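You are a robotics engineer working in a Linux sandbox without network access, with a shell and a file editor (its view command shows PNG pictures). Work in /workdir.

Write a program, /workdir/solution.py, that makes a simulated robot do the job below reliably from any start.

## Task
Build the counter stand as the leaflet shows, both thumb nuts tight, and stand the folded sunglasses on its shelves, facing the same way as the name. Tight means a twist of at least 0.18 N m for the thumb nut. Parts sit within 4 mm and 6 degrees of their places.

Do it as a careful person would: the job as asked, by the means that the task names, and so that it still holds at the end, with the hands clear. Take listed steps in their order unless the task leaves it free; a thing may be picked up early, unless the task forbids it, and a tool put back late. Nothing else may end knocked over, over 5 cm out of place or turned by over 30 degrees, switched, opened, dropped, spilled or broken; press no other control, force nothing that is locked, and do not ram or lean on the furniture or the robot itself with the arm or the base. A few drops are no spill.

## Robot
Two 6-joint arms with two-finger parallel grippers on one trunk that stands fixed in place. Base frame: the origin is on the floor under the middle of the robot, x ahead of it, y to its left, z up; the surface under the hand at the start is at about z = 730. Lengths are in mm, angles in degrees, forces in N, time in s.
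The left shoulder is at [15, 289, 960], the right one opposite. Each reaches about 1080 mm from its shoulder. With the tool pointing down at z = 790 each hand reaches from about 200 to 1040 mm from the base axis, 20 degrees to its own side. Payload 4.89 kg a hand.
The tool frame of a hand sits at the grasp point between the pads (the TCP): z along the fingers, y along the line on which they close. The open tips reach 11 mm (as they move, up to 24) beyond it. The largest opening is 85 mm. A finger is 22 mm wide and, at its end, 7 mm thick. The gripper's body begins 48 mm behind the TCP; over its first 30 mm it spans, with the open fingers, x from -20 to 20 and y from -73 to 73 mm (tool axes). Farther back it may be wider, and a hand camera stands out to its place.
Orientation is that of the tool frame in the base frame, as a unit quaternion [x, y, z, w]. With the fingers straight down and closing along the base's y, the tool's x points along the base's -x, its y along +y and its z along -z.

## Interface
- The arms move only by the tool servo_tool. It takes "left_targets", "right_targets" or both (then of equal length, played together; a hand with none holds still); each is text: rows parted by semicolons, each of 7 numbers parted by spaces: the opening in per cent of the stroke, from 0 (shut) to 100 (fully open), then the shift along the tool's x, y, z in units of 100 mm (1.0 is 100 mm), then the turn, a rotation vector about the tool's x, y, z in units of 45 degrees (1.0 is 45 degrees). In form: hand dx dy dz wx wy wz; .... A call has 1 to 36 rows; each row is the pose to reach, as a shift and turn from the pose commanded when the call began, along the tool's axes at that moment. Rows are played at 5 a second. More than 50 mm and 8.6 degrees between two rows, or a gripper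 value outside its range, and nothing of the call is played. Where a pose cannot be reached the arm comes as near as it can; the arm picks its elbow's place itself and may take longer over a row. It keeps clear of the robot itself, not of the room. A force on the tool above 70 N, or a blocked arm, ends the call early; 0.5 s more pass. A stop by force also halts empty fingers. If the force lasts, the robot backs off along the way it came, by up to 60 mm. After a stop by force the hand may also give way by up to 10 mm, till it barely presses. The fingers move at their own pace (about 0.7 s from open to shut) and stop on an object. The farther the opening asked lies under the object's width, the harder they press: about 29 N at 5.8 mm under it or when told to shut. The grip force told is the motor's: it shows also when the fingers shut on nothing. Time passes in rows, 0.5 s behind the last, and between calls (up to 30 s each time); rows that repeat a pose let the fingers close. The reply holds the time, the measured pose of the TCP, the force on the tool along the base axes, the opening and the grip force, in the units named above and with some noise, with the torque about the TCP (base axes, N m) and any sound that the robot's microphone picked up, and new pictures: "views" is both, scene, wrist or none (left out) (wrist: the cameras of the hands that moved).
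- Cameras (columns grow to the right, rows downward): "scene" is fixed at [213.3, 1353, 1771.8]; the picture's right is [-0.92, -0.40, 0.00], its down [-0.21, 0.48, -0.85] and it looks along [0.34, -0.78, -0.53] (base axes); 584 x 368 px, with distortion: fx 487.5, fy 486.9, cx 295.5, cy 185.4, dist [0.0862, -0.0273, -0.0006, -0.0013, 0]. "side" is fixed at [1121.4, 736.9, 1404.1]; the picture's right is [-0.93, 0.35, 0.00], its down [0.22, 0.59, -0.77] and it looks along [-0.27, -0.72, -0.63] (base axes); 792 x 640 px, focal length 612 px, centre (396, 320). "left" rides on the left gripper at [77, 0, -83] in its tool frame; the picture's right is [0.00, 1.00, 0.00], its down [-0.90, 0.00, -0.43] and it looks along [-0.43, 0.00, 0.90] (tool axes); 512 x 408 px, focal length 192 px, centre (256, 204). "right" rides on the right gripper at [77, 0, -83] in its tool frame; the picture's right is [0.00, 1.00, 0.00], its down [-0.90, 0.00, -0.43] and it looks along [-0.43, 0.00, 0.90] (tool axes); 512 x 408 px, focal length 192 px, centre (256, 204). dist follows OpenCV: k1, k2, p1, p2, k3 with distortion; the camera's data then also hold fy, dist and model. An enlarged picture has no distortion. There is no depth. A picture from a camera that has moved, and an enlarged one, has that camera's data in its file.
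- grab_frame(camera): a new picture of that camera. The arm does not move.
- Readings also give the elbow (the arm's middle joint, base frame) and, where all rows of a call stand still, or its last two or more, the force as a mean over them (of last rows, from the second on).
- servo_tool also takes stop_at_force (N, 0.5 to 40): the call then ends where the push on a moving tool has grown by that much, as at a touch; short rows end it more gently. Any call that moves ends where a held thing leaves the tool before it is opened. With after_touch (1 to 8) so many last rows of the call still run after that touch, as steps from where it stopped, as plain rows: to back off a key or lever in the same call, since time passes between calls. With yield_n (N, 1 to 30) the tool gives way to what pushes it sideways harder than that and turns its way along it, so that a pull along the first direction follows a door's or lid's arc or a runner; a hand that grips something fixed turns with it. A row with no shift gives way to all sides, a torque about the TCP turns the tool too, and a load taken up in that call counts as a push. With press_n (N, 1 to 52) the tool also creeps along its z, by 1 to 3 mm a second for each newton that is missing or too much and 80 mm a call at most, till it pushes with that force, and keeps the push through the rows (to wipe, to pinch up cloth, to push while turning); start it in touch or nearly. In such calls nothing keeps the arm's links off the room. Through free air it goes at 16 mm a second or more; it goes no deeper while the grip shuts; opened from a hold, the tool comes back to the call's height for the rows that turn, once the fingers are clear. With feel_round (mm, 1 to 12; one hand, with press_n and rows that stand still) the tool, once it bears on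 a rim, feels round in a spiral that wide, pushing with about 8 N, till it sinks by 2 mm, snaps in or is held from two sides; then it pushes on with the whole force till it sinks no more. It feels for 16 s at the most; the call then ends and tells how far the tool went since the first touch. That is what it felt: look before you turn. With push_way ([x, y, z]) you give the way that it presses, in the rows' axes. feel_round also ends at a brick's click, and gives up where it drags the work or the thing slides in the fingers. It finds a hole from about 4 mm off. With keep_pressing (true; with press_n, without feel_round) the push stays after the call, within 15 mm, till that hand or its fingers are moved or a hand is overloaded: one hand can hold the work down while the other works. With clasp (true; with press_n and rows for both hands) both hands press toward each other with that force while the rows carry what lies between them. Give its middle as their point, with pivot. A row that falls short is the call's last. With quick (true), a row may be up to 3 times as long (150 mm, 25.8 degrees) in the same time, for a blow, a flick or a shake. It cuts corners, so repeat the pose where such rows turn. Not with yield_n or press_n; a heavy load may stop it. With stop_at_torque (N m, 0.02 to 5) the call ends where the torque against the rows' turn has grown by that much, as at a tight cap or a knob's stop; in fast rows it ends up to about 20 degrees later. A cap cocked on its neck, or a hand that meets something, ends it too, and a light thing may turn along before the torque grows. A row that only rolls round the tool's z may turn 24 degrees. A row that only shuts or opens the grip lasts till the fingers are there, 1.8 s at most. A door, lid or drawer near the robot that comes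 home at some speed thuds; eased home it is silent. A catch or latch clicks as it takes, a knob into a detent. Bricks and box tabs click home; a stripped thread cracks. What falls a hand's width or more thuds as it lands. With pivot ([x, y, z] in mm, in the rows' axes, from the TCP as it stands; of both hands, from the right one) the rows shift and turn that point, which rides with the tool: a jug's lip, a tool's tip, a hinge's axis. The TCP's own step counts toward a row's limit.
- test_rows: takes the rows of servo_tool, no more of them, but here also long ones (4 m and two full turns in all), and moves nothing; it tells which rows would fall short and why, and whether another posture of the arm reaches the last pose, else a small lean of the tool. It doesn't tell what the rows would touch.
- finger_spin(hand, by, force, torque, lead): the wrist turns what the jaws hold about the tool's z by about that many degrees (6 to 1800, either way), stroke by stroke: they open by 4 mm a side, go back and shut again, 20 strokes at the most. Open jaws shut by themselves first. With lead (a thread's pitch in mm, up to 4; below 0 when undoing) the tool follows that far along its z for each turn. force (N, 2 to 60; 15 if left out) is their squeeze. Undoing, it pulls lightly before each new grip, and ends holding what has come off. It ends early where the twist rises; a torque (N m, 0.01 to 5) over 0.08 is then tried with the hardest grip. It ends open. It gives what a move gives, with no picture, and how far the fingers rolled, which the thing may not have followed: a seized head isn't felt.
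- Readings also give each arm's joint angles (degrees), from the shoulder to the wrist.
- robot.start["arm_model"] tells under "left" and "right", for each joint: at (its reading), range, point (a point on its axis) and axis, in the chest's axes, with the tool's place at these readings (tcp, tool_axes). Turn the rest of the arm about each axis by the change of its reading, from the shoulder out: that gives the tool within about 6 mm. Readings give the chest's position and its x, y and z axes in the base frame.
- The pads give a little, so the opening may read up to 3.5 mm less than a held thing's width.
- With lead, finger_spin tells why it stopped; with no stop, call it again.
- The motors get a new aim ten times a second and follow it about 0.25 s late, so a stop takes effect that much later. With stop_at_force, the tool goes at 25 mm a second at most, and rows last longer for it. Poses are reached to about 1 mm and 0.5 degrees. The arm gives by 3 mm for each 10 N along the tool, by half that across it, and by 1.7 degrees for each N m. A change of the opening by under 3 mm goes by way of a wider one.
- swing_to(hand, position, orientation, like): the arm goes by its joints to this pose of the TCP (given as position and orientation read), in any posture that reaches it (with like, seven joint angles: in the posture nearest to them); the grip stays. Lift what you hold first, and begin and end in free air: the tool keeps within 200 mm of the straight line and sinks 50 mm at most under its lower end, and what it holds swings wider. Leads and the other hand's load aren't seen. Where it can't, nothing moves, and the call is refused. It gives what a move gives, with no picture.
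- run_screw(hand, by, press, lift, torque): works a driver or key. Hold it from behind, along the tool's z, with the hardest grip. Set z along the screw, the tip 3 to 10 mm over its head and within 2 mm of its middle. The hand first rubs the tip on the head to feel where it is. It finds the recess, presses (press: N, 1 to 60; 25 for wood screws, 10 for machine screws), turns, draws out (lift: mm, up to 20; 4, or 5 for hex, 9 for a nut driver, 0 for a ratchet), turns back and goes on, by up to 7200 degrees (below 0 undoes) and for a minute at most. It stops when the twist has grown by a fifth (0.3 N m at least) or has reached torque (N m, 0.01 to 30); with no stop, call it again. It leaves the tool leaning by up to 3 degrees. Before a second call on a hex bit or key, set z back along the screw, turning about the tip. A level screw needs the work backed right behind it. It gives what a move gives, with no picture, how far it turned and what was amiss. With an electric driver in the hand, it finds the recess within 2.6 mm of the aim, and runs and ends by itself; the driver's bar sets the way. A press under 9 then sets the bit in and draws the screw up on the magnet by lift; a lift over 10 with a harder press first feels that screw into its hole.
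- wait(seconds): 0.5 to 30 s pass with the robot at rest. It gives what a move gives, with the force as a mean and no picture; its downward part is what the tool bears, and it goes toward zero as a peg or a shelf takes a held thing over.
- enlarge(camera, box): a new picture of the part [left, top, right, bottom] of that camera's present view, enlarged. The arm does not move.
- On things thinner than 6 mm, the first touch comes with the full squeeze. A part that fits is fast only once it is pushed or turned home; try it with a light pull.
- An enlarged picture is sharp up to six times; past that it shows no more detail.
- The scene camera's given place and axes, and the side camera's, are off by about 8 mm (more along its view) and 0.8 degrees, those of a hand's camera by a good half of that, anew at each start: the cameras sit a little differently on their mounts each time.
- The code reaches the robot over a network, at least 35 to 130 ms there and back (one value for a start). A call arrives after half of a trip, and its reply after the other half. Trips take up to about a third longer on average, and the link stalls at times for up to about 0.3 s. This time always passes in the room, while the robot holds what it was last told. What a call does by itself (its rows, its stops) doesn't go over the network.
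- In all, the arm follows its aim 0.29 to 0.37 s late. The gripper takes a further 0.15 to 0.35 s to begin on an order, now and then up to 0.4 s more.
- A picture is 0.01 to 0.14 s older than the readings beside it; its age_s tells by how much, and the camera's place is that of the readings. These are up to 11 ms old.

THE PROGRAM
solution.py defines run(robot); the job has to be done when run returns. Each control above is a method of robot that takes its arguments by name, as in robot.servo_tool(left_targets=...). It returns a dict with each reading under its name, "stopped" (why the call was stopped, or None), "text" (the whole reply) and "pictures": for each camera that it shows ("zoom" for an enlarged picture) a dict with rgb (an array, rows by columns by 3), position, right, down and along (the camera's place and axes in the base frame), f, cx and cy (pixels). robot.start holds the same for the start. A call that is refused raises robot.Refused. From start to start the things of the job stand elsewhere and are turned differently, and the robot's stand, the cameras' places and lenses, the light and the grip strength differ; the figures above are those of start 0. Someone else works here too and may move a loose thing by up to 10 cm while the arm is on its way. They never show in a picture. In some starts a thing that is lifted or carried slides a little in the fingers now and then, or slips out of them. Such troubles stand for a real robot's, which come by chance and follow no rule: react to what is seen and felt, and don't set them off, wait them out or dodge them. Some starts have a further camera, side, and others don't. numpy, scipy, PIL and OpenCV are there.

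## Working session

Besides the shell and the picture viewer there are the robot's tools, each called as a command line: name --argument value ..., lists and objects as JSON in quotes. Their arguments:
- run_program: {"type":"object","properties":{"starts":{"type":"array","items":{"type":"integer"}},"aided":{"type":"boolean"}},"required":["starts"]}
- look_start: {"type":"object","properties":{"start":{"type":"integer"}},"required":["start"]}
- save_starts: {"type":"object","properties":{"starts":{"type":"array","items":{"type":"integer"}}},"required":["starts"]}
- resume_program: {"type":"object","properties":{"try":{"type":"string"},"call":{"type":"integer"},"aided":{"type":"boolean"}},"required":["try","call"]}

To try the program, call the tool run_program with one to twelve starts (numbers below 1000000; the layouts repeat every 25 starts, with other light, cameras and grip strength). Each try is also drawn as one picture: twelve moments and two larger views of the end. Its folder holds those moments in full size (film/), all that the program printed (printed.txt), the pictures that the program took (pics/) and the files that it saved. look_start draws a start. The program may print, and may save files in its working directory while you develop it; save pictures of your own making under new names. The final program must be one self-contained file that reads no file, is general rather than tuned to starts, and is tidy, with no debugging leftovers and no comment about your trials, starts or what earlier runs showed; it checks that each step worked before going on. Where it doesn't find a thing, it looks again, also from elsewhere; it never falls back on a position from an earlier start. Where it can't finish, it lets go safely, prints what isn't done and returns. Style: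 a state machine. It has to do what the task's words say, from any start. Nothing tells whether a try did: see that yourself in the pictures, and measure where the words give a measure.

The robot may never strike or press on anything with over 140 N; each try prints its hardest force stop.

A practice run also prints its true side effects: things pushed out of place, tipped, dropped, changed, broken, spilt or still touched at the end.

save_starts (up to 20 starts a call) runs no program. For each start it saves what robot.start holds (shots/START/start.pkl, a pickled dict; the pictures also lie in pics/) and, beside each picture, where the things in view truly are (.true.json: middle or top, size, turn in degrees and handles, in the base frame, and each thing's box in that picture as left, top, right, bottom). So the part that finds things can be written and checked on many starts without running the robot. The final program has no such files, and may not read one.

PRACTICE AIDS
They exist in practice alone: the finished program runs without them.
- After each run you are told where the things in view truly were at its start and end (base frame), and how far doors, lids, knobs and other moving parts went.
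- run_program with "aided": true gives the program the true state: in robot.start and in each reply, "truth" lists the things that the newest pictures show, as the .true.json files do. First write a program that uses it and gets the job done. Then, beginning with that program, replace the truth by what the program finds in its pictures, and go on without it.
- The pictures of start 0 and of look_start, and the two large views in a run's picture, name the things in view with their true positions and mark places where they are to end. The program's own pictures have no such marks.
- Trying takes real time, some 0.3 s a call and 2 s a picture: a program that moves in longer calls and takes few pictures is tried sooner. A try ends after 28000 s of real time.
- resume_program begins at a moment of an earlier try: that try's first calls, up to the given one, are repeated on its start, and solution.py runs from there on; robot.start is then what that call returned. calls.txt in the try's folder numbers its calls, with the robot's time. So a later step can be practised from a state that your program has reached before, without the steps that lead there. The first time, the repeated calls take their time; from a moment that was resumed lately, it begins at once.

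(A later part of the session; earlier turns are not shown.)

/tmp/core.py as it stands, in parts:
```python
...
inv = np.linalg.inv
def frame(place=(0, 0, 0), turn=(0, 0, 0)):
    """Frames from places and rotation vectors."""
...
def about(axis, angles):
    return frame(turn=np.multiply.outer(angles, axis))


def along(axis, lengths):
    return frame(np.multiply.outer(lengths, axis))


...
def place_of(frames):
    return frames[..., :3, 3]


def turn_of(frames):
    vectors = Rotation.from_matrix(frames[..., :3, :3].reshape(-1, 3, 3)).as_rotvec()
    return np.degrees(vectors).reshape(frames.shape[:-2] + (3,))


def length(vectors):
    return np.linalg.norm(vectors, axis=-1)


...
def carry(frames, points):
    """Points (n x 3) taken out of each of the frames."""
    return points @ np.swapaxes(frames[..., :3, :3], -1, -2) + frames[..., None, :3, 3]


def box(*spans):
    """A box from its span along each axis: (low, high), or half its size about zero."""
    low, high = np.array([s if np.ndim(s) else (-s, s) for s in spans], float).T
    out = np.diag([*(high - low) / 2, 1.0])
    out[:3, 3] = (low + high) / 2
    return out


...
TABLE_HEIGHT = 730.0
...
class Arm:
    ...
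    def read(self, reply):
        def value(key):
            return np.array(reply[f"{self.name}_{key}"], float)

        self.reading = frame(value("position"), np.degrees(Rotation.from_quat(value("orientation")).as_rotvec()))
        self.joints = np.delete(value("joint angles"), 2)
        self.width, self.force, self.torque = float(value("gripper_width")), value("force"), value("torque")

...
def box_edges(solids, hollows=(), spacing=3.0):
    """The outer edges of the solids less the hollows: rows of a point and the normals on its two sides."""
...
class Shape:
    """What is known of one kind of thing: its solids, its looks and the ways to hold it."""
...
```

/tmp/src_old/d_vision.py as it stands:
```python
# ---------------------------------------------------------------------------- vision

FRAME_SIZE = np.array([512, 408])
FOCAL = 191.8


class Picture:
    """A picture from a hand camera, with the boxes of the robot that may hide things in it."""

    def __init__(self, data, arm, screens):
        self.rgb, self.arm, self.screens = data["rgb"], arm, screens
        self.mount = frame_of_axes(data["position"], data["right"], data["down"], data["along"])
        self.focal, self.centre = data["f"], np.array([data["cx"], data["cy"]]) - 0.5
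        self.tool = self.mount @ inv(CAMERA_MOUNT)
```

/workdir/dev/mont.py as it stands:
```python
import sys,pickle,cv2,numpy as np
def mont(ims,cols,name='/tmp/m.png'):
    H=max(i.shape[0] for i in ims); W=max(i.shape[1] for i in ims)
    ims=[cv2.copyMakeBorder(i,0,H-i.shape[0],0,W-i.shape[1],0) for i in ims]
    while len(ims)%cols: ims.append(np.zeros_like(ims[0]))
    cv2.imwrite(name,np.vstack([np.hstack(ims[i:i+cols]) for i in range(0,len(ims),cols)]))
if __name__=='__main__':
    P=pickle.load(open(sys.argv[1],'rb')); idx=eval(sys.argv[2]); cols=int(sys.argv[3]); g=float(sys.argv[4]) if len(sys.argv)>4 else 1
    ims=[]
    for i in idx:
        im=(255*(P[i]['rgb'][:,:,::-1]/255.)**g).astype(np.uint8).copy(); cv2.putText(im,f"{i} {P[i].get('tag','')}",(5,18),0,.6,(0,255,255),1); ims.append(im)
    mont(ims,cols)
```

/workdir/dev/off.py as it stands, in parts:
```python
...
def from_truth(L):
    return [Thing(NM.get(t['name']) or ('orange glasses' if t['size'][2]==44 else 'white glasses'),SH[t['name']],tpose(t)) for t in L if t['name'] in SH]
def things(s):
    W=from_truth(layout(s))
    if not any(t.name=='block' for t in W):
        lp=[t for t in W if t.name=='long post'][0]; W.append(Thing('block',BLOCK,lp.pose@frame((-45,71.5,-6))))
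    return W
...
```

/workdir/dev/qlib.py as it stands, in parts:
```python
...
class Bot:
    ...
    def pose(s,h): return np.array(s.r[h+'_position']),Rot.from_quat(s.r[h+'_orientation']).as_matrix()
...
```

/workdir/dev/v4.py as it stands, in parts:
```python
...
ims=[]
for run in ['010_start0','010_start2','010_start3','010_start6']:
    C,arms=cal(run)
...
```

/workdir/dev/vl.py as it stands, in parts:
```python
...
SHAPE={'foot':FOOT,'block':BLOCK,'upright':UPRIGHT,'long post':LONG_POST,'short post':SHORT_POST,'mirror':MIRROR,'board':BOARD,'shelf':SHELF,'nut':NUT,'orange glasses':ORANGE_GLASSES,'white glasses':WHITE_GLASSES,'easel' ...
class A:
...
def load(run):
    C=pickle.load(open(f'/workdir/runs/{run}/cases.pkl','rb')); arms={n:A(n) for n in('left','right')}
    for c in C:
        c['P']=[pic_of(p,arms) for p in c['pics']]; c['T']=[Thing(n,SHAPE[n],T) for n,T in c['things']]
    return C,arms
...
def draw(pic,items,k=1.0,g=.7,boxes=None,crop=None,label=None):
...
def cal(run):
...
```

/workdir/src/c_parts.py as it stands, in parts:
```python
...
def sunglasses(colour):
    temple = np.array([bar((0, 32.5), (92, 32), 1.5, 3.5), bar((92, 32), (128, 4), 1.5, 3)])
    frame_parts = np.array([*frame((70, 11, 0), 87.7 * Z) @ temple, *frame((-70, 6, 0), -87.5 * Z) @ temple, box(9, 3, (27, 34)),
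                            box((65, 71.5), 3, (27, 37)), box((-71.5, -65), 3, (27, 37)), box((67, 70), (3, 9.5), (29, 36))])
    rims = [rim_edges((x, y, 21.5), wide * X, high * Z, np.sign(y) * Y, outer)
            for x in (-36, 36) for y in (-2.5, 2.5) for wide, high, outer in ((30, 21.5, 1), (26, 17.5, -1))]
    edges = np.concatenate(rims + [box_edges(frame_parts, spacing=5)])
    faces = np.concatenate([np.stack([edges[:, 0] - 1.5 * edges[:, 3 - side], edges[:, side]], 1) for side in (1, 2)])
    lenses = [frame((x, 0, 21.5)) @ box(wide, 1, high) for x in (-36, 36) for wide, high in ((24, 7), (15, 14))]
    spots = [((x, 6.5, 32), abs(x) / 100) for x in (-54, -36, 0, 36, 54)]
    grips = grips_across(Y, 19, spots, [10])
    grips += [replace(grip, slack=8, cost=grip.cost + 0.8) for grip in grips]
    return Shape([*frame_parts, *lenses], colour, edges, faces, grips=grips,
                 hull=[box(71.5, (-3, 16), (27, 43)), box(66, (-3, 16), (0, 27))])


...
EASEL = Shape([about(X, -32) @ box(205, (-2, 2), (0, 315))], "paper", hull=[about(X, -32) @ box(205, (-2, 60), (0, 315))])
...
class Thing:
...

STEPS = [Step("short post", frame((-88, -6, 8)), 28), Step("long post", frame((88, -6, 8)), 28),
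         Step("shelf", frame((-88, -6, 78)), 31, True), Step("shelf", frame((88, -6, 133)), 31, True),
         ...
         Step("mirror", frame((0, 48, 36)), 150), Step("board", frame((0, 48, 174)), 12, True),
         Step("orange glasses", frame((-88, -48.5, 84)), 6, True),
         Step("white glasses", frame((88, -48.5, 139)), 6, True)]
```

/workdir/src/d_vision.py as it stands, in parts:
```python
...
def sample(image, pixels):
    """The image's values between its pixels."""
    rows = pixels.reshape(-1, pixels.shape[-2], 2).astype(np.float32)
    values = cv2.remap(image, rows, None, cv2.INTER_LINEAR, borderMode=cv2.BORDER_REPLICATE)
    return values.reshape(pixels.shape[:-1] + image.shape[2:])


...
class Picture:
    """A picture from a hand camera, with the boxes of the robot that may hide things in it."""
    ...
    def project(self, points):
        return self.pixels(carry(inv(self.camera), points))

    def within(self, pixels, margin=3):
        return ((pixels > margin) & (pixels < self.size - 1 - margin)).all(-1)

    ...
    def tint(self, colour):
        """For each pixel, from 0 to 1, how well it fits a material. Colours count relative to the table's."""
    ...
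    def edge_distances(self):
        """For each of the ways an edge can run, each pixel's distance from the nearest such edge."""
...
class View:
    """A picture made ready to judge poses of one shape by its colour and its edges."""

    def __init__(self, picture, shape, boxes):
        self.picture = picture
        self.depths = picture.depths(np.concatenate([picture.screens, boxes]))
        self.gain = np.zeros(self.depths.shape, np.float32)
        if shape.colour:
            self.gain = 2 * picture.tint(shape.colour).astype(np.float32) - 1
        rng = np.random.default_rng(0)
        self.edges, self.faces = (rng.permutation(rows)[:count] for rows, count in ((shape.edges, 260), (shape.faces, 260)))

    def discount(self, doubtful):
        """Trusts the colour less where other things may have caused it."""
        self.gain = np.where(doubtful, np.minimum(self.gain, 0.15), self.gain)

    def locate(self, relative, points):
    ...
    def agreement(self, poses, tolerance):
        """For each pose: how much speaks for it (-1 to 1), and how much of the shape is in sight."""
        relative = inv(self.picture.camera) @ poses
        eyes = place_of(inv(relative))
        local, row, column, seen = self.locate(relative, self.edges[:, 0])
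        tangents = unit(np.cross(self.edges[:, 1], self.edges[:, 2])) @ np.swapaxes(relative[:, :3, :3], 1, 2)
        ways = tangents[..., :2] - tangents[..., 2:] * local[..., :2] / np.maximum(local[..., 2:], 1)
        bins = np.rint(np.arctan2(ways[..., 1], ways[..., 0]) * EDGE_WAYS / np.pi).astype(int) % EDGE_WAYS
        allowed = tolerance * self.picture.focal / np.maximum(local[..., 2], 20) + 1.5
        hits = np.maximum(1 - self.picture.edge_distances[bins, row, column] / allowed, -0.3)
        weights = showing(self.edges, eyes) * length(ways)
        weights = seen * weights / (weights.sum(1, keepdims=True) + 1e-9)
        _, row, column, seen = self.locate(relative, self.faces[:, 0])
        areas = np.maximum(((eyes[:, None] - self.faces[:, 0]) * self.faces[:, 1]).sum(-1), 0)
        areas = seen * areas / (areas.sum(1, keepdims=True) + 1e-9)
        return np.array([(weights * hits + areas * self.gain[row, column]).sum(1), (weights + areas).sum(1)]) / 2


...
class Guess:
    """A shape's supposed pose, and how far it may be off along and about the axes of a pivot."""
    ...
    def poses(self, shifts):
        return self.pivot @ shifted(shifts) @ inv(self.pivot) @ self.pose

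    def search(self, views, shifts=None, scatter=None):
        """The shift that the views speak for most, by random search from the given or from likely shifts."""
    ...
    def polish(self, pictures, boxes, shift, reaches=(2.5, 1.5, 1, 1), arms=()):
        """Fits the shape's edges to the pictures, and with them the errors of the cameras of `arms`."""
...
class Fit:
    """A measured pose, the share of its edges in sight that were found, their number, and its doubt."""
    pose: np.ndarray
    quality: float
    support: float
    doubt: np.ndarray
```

View /tmp/m.png

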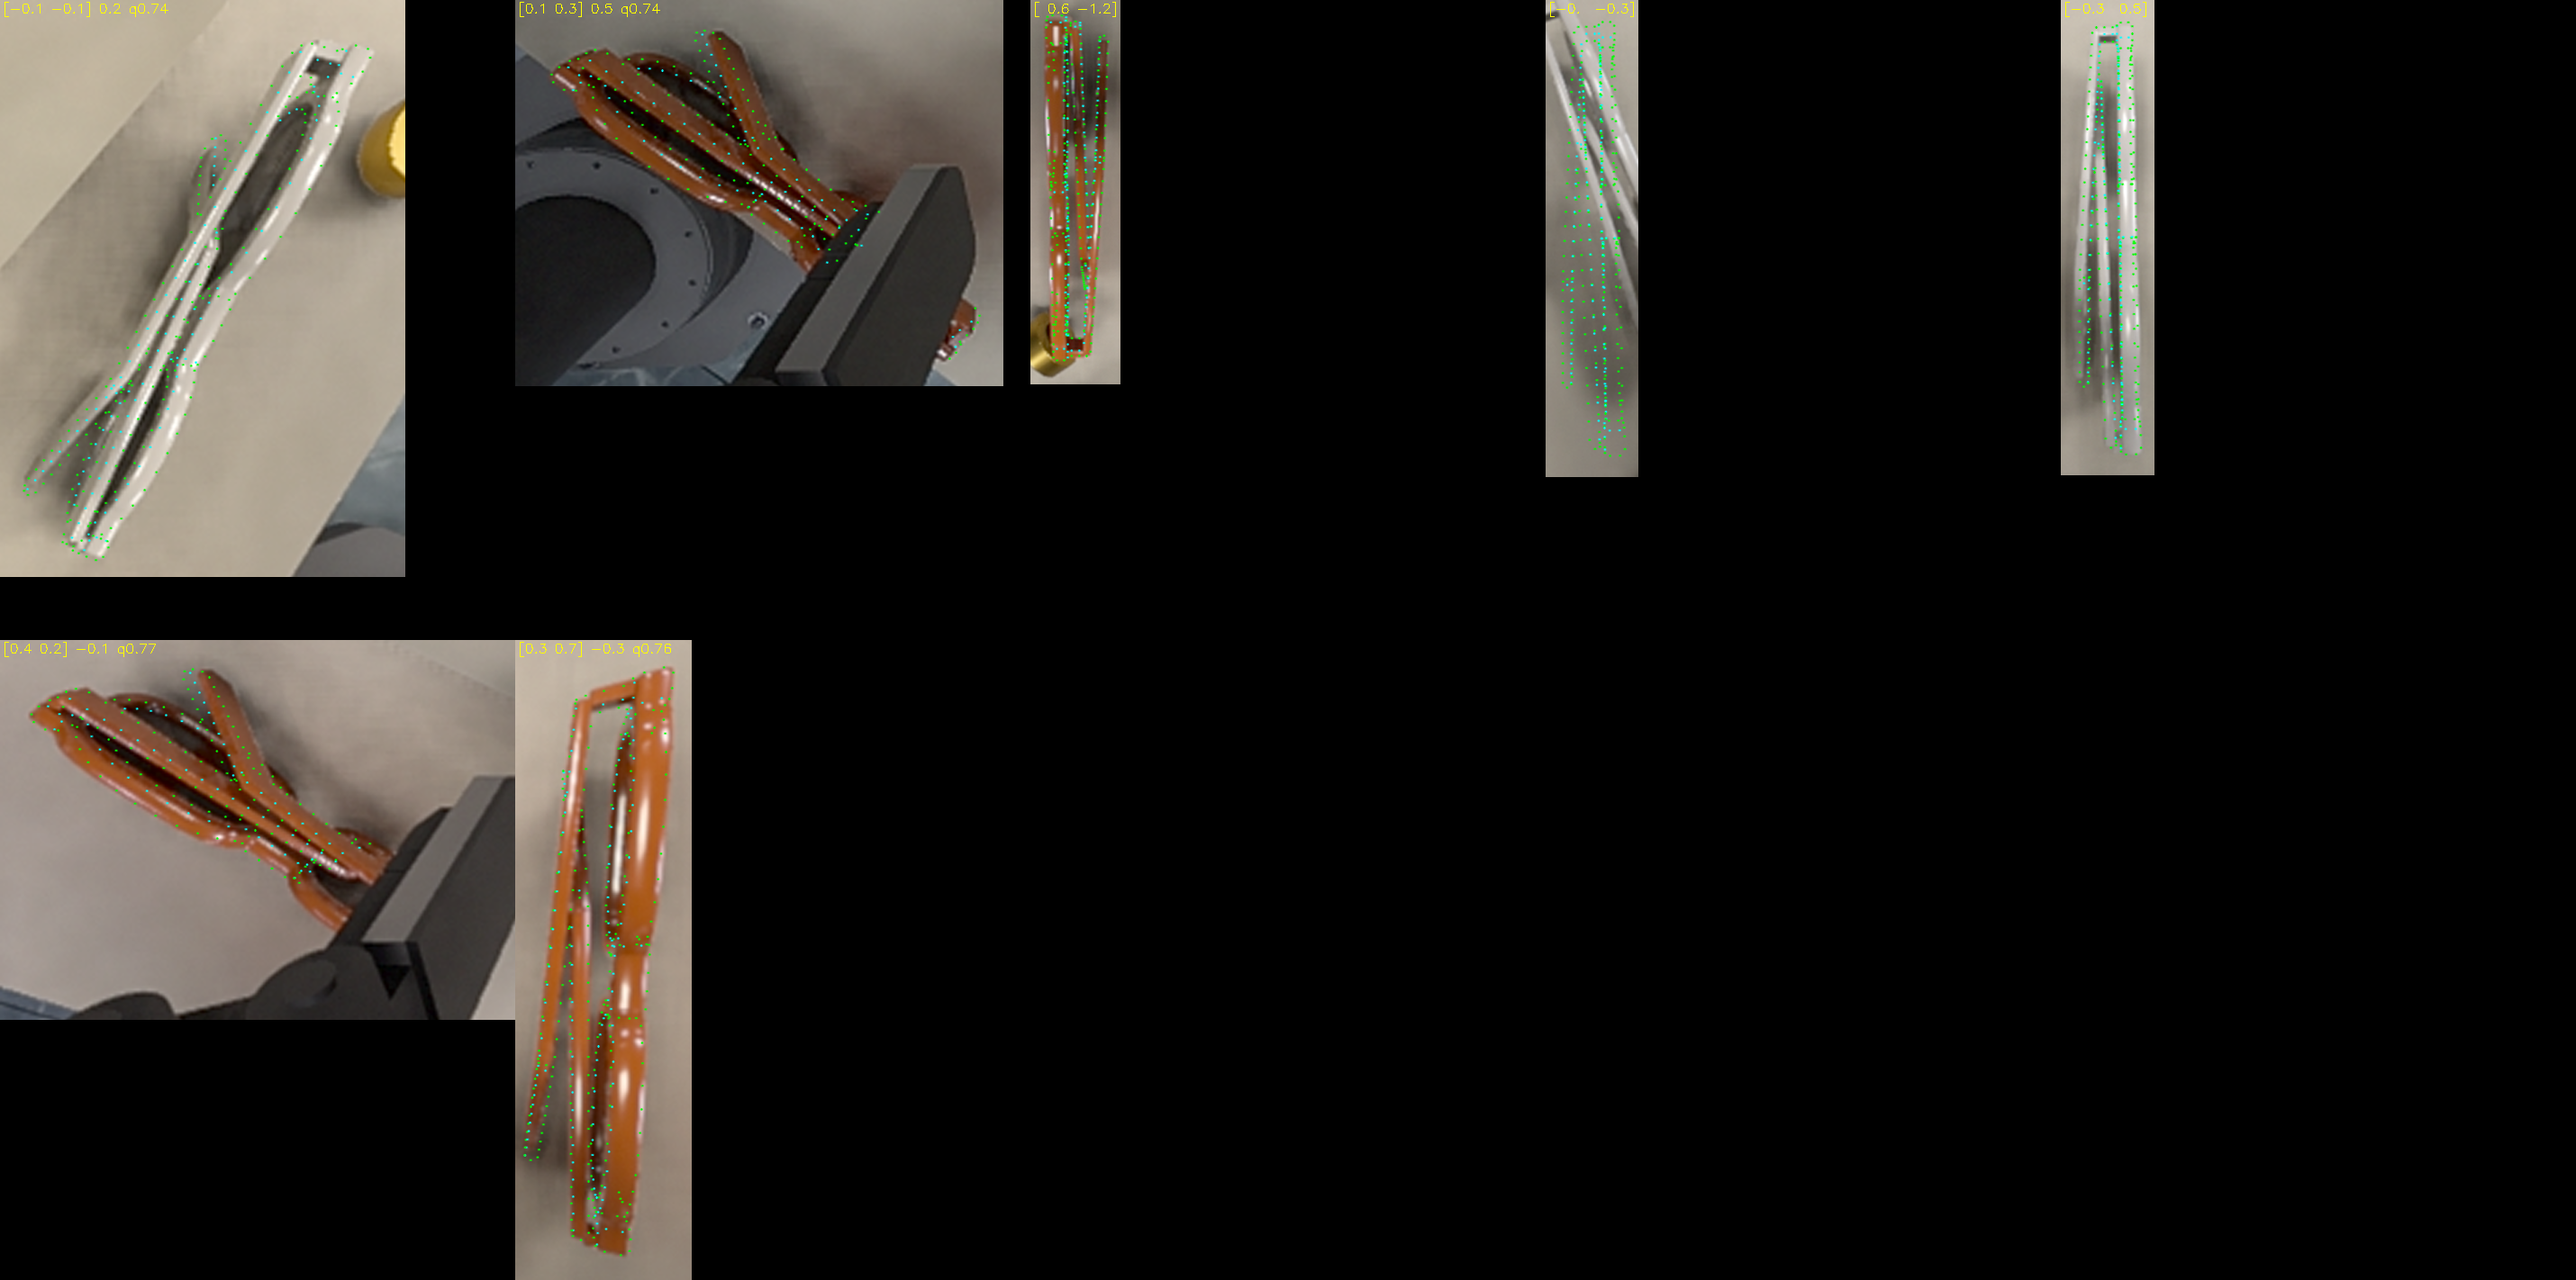

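```bash
cd /workdir; sed -i 's/bar((92, 32), (128, 4), 1.5, 3)/bar((92, 32), (125, 3), 1.5, 3)/' src/c_parts.py; python3 - <<'EOF'
s=open('src/d_vision.py').read()
s=s.replace('''    def __init__(self, picture, shape, boxes):
        self.picture = picture
        self.depths = picture.depths(np.concatenate([picture.screens, boxes]))
        self.gain = np.zeros(self.depths.shape, np.float32)
        if shape.colour:
            self.gain = 2 * picture.tint(shape.colour).astype(np.float32) - 1
        rng = np.random.default_rng(0)
        self.edges, self.faces = (rng.permutation(rows)[:count] for rows, count in ((shape.edges, 260), (shape.faces, 260)))

    def discount(self, doubtful):
        """Trusts the colour less where other things may have caused it."""
        self.gain = np.where(doubtful, np.minimum(self.gain, 0.15), self.gain)
''','''    def __init__(self, picture, shape, depths, bare):
        """`depths` are those of the other things; `bare` marks where the background is plain."""
        self.picture, self.shape, self.depths = picture, shape, depths
        gain = 2 * picture.tint(shape.colour) - 1 if shape.colour else 0 * depths
        self.gain = np.where(bare, gain, np.minimum(gain, 0.2))
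        self.edge_gain = np.where(bare, 1.0, 0.6)
        rng = np.random.default_rng(0)
        self.edges, self.faces = (rng.permutation(rows)[:260] for rows in (shape.edges, shape.faces))

    def proposals(self, rest, count, rng):
        """Shifts over the table that put some point of the resting shape on a patch of its colour."""
        pixels = np.argwhere(self.gain > 0.4)[:, ::-1].astype(float)
        if not len(pixels):
            return np.zeros((0, 6))
        rays, points = self.picture.rays(rng.choice(pixels, count)), carry(rest, rng.choice(self.faces[:, 0], count))
        eye, yaws = place_of(self.picture.camera), rng.uniform(-180, 180, count)
        places = eye + rays * (points - eye)[:, 2:] / rays[:, 2:] - carry(about(Z, yaws), points[:, None])[:, 0]
        return np.column_stack([places, 0 * yaws, 0 * yaws, yaws])
''')
s=s.replace('''        relative = inv(self.picture.camera) @ poses
        eyes''','''        relative = inv(self.picture.camera) @ poses
        middles = carry(relative, self.shape.middle[None])[:, 0]
        margin = -0.7 * self.shape.radius * self.picture.focal / np.maximum(middles[:, 2:], 20)
        live = self.picture.within(self.picture.pixels(middles), margin)
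        scores, relative = np.zeros((2, len(poses))), relative[live]
        eyes''')
s=s.replace("hits = np.maximum(1 - self.picture.edge_distances[bins, row, column] / allowed, -0.3)","hits = np.maximum(1 - self.picture.edge_distances[bins, row, column] / allowed, -0.3) * self.edge_gain[row, column]")
s=s.replace('''        return np.array([(weights * hits + areas * self.gain[row, column]).sum(1), (weights + areas).sum(1)]) / 2
''','''        scores[:, live] = (weights * hits).sum(1) + (areas * self.gain[row, column]).sum(1), weights.sum(1) + areas.sum(1)
        return scores / 2
''')
s+='''class Scene:
    """The table and the things on it, and the ways to find them in pictures."""

    def __init__(self):
        self.table = TABLE_HEIGHT
        self.table_outline = None
        self.things = []

    def named(self, name):
        return [thing for thing in self.things if thing.name == name]

    @property
    def foot(self):
        return self.named("foot")[0]

    def solids(self, *without):
        return np.concatenate([np.zeros((0, 4, 4))] + [t.pose @ t.shape.solids for t in self.things if t not in without])

    def find_table(self, pictures):
        """Learns the table's colour in each camera, and its outline."""
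        grid = np.stack(np.meshgrid(np.arange(400.0, 1500, 5), np.arange(-1100.0, 1100, 5), self.table), -1)[:, :, 0]
        middle = grid[(np.abs(grid - (850, -50, self.table)) < (200, 450, 1)).all(-1)]
        for arm in {picture.arm for picture in pictures}:
            own = [(picture, picture.project(middle)) for picture in pictures if picture.arm is arm]
            tones = np.concatenate([sample(picture.tone, pixels[None])[0, picture.within(pixels)] for picture, pixels in own])
            arm.table_tone = np.median(tones - tones[:, 1:2], 0) + np.median(tones[:, 1])
        top = np.max([sample(p.tint("table"), p.project(grid)) * p.within(p.project(grid)) for p in pictures], 0)
        top = cv2.morphologyEx((top > 0.5).astype(np.uint8), cv2.MORPH_OPEN, np.ones((7, 7)))
        _, labels, sizes, _ = cv2.connectedComponentsWithStats(top)
        self.table_outline = cv2.convexHull(grid[labels == 1 + sizes[1:, -1].argmax(), :2].astype(np.float32))

    def views(self, shape, pictures, *without):
        """The pictures made ready for a shape, allowing for all things but those named."""
        views = []
        for picture in pictures:
            feet = [thing for thing in self.named("foot") if thing not in without]
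            depths = picture.depths(np.concatenate([picture.screens, self.solids(*without, *feet)]))
            outline = cv2.convexHull(self.table_outline)[:, 0]
            rim = np.concatenate(np.linspace(outline, np.roll(outline, 1, 0), 20))
            local = carry(inv(picture.camera), np.concatenate([np.insert(rim, 2, self.table + z, 1) for z in (0, 25)]))
            bare = np.zeros(depths.shape, np.uint8)
            cv2.fillConvexPoly(bare, cv2.convexHull(picture.pixels(local[local[:, 2] > 15]).astype(np.int32)), 1)
            bare = (bare > 0) & (depths > 5000)
            for foot in feet:
                depths = np.minimum(depths, picture.depths(foot.pose @ foot.shape.solids))
            views.append(View(picture, shape, depths, bare))
        return views

    def find(self, shape, pictures, *without, rests=(np.eye(4),)):
        """The best place for a shape anywhere on the table, lying in one of the given ways."""
        views = self.views(shape, pictures, *without)
        areas = np.array([(view.gain > 0.4).sum() for view in views]) ** 0.5
        rng, fits = np.random.default_rng(2), []
        for rest in rests:
            corners = carry(rest, shape.corners)
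            rest = frame((*-corners.mean(0)[:2], self.table - corners[:, 2].min())) @ rest
            shifts = np.concatenate([view.proposals(rest, int(3000 * area / (areas.sum() + 1e-9)) + 1, rng)
                                     for view, area in zip(views, areas)])
            if len(shifts):
                guess = Guess(shape, rest, along(Z, self.table), (1e4, 1e4, 0, 0, 0, 1e4))
                size = 3 + shape.radius / 25
                shift = guess.search(views, shifts * (1, 1, 0, 0, 0, 1), np.array([size, size, 0, 0, 0, 80 * size / shape.radius]))
                fits.append(self.confirm(self.resting(shape, guess.poses(shift), 3), views, np.zeros(6), without))
        return max(fits, key=lambda fit: fit.agreement * min(fit.sight, 1), default=None)

    def resting(self, shape, pose, doubt):
        """The guess that a shape lies on the table near a pose."""
        pivot = frame(carry(pose, shape.middle[None])[0])
        return Guess(shape, pose, pivot, np.array([doubt, doubt, 0, 0, 0, min(60 * doubt / shape.radius, 20)]))

    def confirm(self, guess, views, shift, without):
        fit = guess.polish([view.picture for view in views], self.solids(*without), shift)
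        score, fit.sight = sum(view.agreement(fit.pose[None], 1)[:, 0] for view in views)
        fit.agreement = score / max(fit.sight, 0.05)
        return fit

    def measure(self, guess, pictures, *without):
        """The pose near a guess that the pictures show."""
        views = self.views(guess.shape, pictures, *without)
        return self.confirm(guess, views, guess.search(views), without)


'''
s=s.replace('''    support: float
    doubt: np.ndarray
''','''    support: float
    doubt: np.ndarray
    agreement: float = 0.0
    sight: float = 0.0
''')
open('src/d_vision.py','w').write(s)
EOF
cd dev; cat >> vl.py <<'EOF'
def old(s):
    P,T=pickle.load(open(f'/workdir/runs/009_start{s}/survey.pkl','rb')); arms={n:A(n) for n in('left','right')}
    return [Picture(p,arms[p['hand']],np.zeros((0,4,4))) for p in P],from_truth(T)
def err(T,name,pose):
    c=[t for t in T if t.name==name]
    if not c: return '?'
    t=min(c,key=lambda t:length(place_of(t.pose)-place_of(pose))); d=inv(t.pose)@pose; return '%5.1f %5.1f %4.1f|%6.1f'%(*place_of(d),turn_of(d)[2])
def fs(f): return 'q%.2f a%.2f s%.1f n%d'%(f.quality,f.agreement,f.sight,f.support)
EOF
cat > v5.py <<'EOF'
from vl import *
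ims=[]
for run in ['010_start0','010_start2','010_start3','010_start6']:
    C,arms=cal(run); P=C[0]['P']; T=C[0]['T']; S=Scene(); t0=time.time(); S.find_table(P); o=S.table_outline[:,0]; print(run,o.min(0),o.max(0),cv2.minAreaRect(o),'%.1fs'%(time.time()-t0))
    for name in ['easel','foot','block']:
        t0=time.time(); f=S.find(SHAPE[name],P); S.things.append(Thing(name,SHAPE[name],f.pose)); print('  ',name,err(T,name,f.pose),fs(f),'%.1fs'%(time.time()-t0))
    S.things+=[t for t in T if t.name in('upright','mirror','short post','long post')]
    for name in ['orange glasses','nut','nut','board','shelf','shelf','white glasses']:
        t0=time.time(); f=S.find(SHAPE[name],P); S.things.append(Thing(name,SHAPE[name],f.pose)); print('  ',name,err(T,name,f.pose),fs(f),'%.1fs'%(time.time()-t0))
    ims+=[draw(P[i],[(EASEL,S.things[0].pose)],.9) for i in (5,7)]
mont(ims,4)
EOF
python3 v5.py
```

```text
import 1.0
010_start0 [ 600. -720.] [1365.  520.] ((982.5, -100.0), (1240.0, 765.0), 90.0) 0.3s
   easel  -2.0 -21.4 31.8|  -0.6 q0.65 a0.37 s1.9 n918 4.8s
   foot 329.9 -138.6 -0.2|-167.0 q0.48 a0.29 s1.1 n522 4.4s
   block  -0.4   0.5  0.0|   0.3 q0.73 a0.58 s2.8 n816 4.1s
   orange glasses   0.7  -0.2  0.0|  -0.6 q0.73 a0.67 s2.0 n525 2.0s
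   nut   0.5   0.8  0.0|  72.3 q0.98 a0.76 s2.0 n155 2.0s
   nut  -0.5   0.9  0.0|  42.7 q0.94 a0.72 s2.0 n152 2.0s
   board  -0.2   0.6  0.0| 179.5 q0.96 a0.89 s2.3 n404 3.4s
   shelf   0.1   0.7  0.0|   0.1 q0.87 a0.74 s3.9 n1434 3.9s
   shelf -284.0 371.5  0.0|   1.9 q0.63 a0.57 s3.5 n1239 3.6s
   white glasses 167.0 621.8  0.0|  -1.8 q0.60 a0.52 s3.0 n770 3.1s
010_start2 [ 600. -720.] [1300.  515.] ((949.9998779296875, -102.50006103515625), (699.9998779296875, 1234.999755859375), -0.0) 0.2s
   easel  28.4  80.9 31.8|-173.5 q0.49 a0.42 s1.7 n701 5.0s
   foot  -0.1   0.1 -0.2|  -0.0 q0.94 a0.84 s3.1 n1142 4.3s
   block  -0.2   1.0  0.0|  -0.5 q0.67 a0.56 s2.0 n679 3.5s
   orange glasses   0.5   0.5  0.0|   0.3 q0.78 a0.73 s2.0 n516 2.8s
   nut  -0.4   0.0  0.0|-126.9 q0.91 a0.78 s2.0 n144 2.2s
   nut   0.8  -0.4  0.0|-150.8 q0.96 a0.75 s2.0 n142 2.2s
   board  -1.6  -0.0  0.0|   0.4 q0.98 a0.90 s3.1 n463 4.9s
   shelf   0.0   0.5  0.0|  -0.3 q0.79 a0.73 s4.0 n1510 4.2s
   shelf   0.2   1.1  0.0|   0.1 q0.82 a0.75 s1.3 n396 3.1s
   white glasses -554.7 389.5  0.0|-178.6 q0.50 a0.41 s3.6 n837 3.7s
010_start3 [ 600. -720.] [1355.  520.] ((977.4998779296875, -100.00006103515625), (754.9998779296875, 1239.999755859375), 0.0) 0.3s
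   easel  45.2  72.1 31.8| 176.8 q0.55 a0.54 s1.7 n680 5.4s
   foot   0.1   0.1 -0.3|   0.0 q0.97 a0.83 s4.0 n1354 5.1s
   block   0.4   0.9  0.0|   0.0 q0.73 a0.56 s3.1 n923 4.3s
   orange glasses   0.6   0.9  0.0|  -0.5 q0.80 a0.68 s2.0 n550 3.6s
   nut   0.0  -0.3  0.0|  62.9 q0.95 a0.76 s3.7 n264 4.1s
   nut  -0.2  -0.4  0.0|  64.9 q0.98 a0.76 s2.9 n196 3.8s
   board   0.4  -0.6  0.0|  -0.4 q0.97 a0.88 s3.8 n607 5.7s
   shelf   0.4  -0.4  0.0|  -0.2 q0.73 a0.66 s4.3 n1502 5.4s
   shelf -137.1 341.1  0.0|  -5.1 q0.66 a0.33 s1.8 n697 3.1s
   white glasses -426.8 134.1  0.0|-146.8 q0.61 a0.42 s5.3 n1218 4.9s
010_start6 [ 600. -720.] [1295.  520.] ((947.5, -100.0), (1240.0, 695.0), 90.0) 0.3s
   easel 151.5 137.3 31.8|-177.5 q0.46 a0.41 s2.1 n893 5.8s
   foot -328.8 209.7 -0.2|-107.6 q0.32 a0.32 s1.5 n543 5.4s
   block  -0.0  -1.1  0.0|  -0.0 q0.67 a0.56 s2.0 n672 3.0s
   orange glasses   1.0  -1.0  0.0|  -0.3 q0.71 a0.63 s2.6 n683 3.3s
   nut   0.8   1.5  0.0|   6.0 q0.97 a0.79 s2.0 n154 2.3s
   nut   1.5   0.4  0.0| -43.0 q0.91 a0.41 s2.1 n143 2.6s
   board  -1.2  -1.2  0.0| 179.8 q0.97 a0.88 s2.9 n477 3.7s
   shelf   0.7  -1.0  0.0|  -0.4 q0.90 a0.77 s3.8 n1424 3.1s
   shelf   0.2  -1.0  0.0|  -0.4 q0.95 a0.79 s1.9 n641 2.9s
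   white glasses  -0.1   9.2  0.0|-177.6 q0.67 a0.52 s2.4 n624 4.1s
```

View /tmp/m.png

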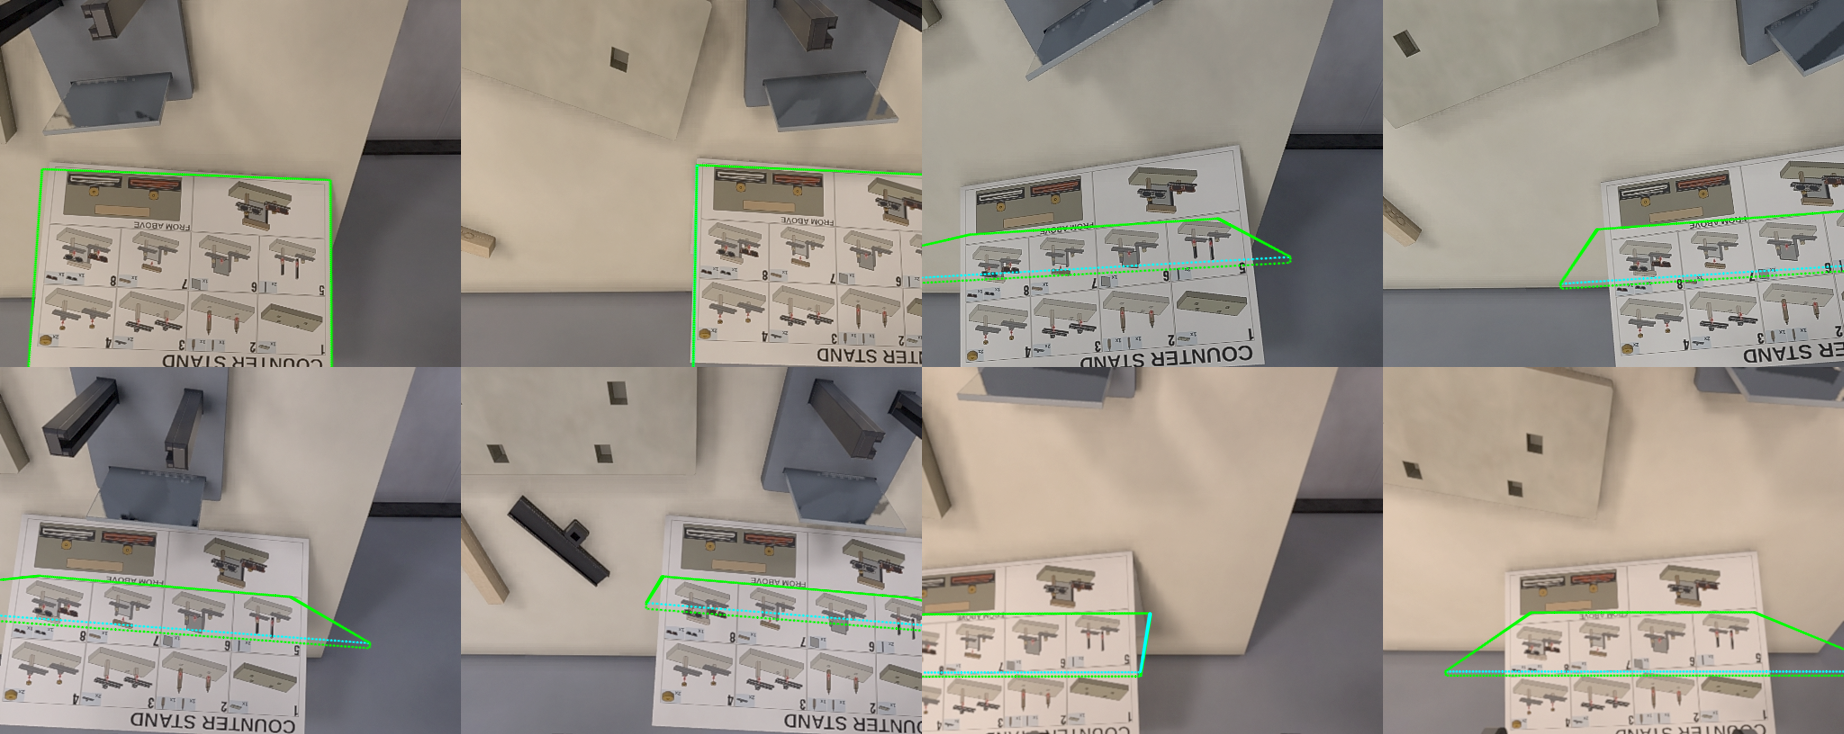

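```bash
cd /workdir/dev; cat > v6.py <<'EOF'
from vl import *
ims=[]
for run,(x,y,yaw) in {'010_start0':(1000,267,-92.6),'010_start2':(1030,240,-83)}.items():
    C,arms=cal(run); P=[p for c in C for p in c['P']]; res=[]
    Q=[(p,c) for c in C for p in c['P'] if p.within(p.project(np.array([[1130,y+d,990.] for d in(-150,0,150)])),10).sum()>=2 and (carry(inv(p.camera),np.array([[1130,y,990.]]))[0,2]>100)]
    print(len(Q),[c['kind'] for p,c in Q])
    pics=[P[5],P[7]]+[p for p,c in Q][:6]
    pose=frame((x,y,730),(0,0,yaw))
    for tilt in(25,28,30,32,35):
        for w in (200,205,210,215):
            sh=Shape([about(X,-tilt)@box(w,(0,3),(0,315))],'paper',edges=box_edges([about(X,-tilt)@box(w,(0,3),(0,315))],spacing=10))
            f=Guess(sh,pose,pose,np.array([20,20,0,0,0,5.])).polish(pics[:2],np.zeros((0,4,4)),np.zeros(6),(25,20,12,8,4,2,1)); res.append((f.quality,tilt,w,f,sh))
    res.sort(key=lambda r:-r[0]); print([(round(r[0],2),r[1],r[2]) for r in res[:6]],place_of(res[0][3].pose),turn_of(res[0][3].pose))
    ims+=[draw(p,[(res[0][4],res[0][3].pose)],.9) for p in pics[:4]]
mont(ims,4)
EOF
python3 v6.py
```

```text
import 1.4
1 ['survey']
[(np.float64(0.84), 28, 205), (np.float64(0.83), 30, 200), (np.float64(0.83), 35, 215), (np.float64(0.82), 35, 210), (np.float64(0.82), 30, 205), (np.float64(0.81), 32, 205)] [1010.48  275.46  730.  ] [ -0.    -0.   -94.27]
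2 ['survey', 'hover']
[(np.float64(0.81), 30, 210), (np.float64(0.73), 25, 215), (np.float64(0.73), 28, 205), (np.float64(0.73), 28, 210), (np.float64(0.72), 25, 205), (np.float64(0.72), 30, 200)] [1023.99  244.55  730.  ] [  0.     0.   -80.77]
```

View /tmp/m.png

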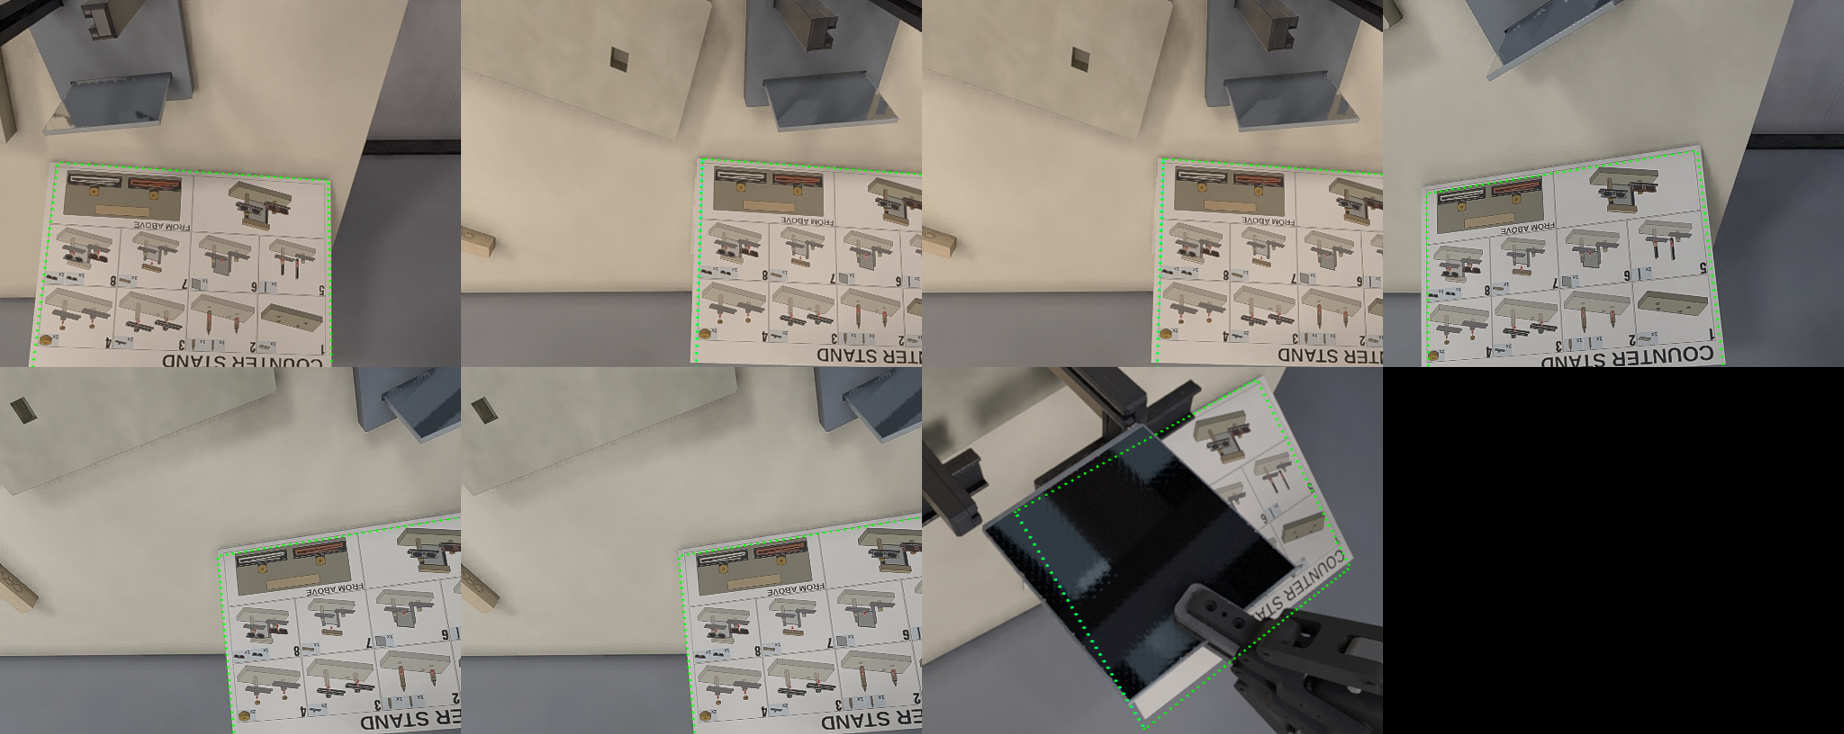

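```bash
cd /workdir/dev; cat > v6.py <<'EOF'
from vl import *
from scipy.optimize import least_squares
C0,_=cal('010_start0'); C2,_=cal('010_start2')
a5,a7,b5,b7,bh=C0[0]['P'][5],C0[0]['P'][7],C2[0]['P'][5],C2[0]['P'][7],C2[27]['P'][1]
# (pic, which, side sign, height share or None, pixel)
O=[(a5,0,1,0,(50,163)),(a5,0,-1,0,(331,178)),(a5,0,1,None,(29,365)),(a5,0,-1,None,(333,365)),(a7,0,1,0,(237,157)),(a7,0,1,None,(230,365)),
(b5,1,1,0,(40,187)),(b5,1,-1,0,(318,146)),(b5,1,1,None,(40,365)),(b5,1,-1,None,(343,363)),(b7,1,1,0,(217,183)),(b7,1,1,None,(235,366)),(bh,1,-1,0,(341,8)),(bh,1,-1,1,(431,193)),(bh,1,1,1,(221,352))]
def r(x):
    w,t,L,z=x[:4]; out=[]; k=10
    for p,i,s,h,u in O:
        T=frame((*x[4+3*i:6+3*i],730+z),Z*x[6+3*i])@about(X,-t)
        if h is None: h=x[k]; k+=1
        out.append(p.project(carry(T,np.array([[s*w,0,h*L]])))[0]-np.array(u)/.9)
    return np.concatenate(out)
s=least_squares(r,[210,30,310,0,1010,275,-94,1024,244,-81]+[.9]*6); print(s.x,s.fun.round())
EOF
python3 v6.py
```

```text
import 1.3
[ 210.27   30.1   302.37    5.33 1005.84  273.41  -93.87 1013.32  247.03  -81.43    0.98    0.94    1.01    0.9     0.99    0.94] [-0. -2.  1.  0.  1.  0. -0.  0. -1.  1. -0. -0. -1.  0. -0. -0.  0. -0.  0. -0.  1. -0. -2.  0. -1.  0. -1. -1.  2.  1.]
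```

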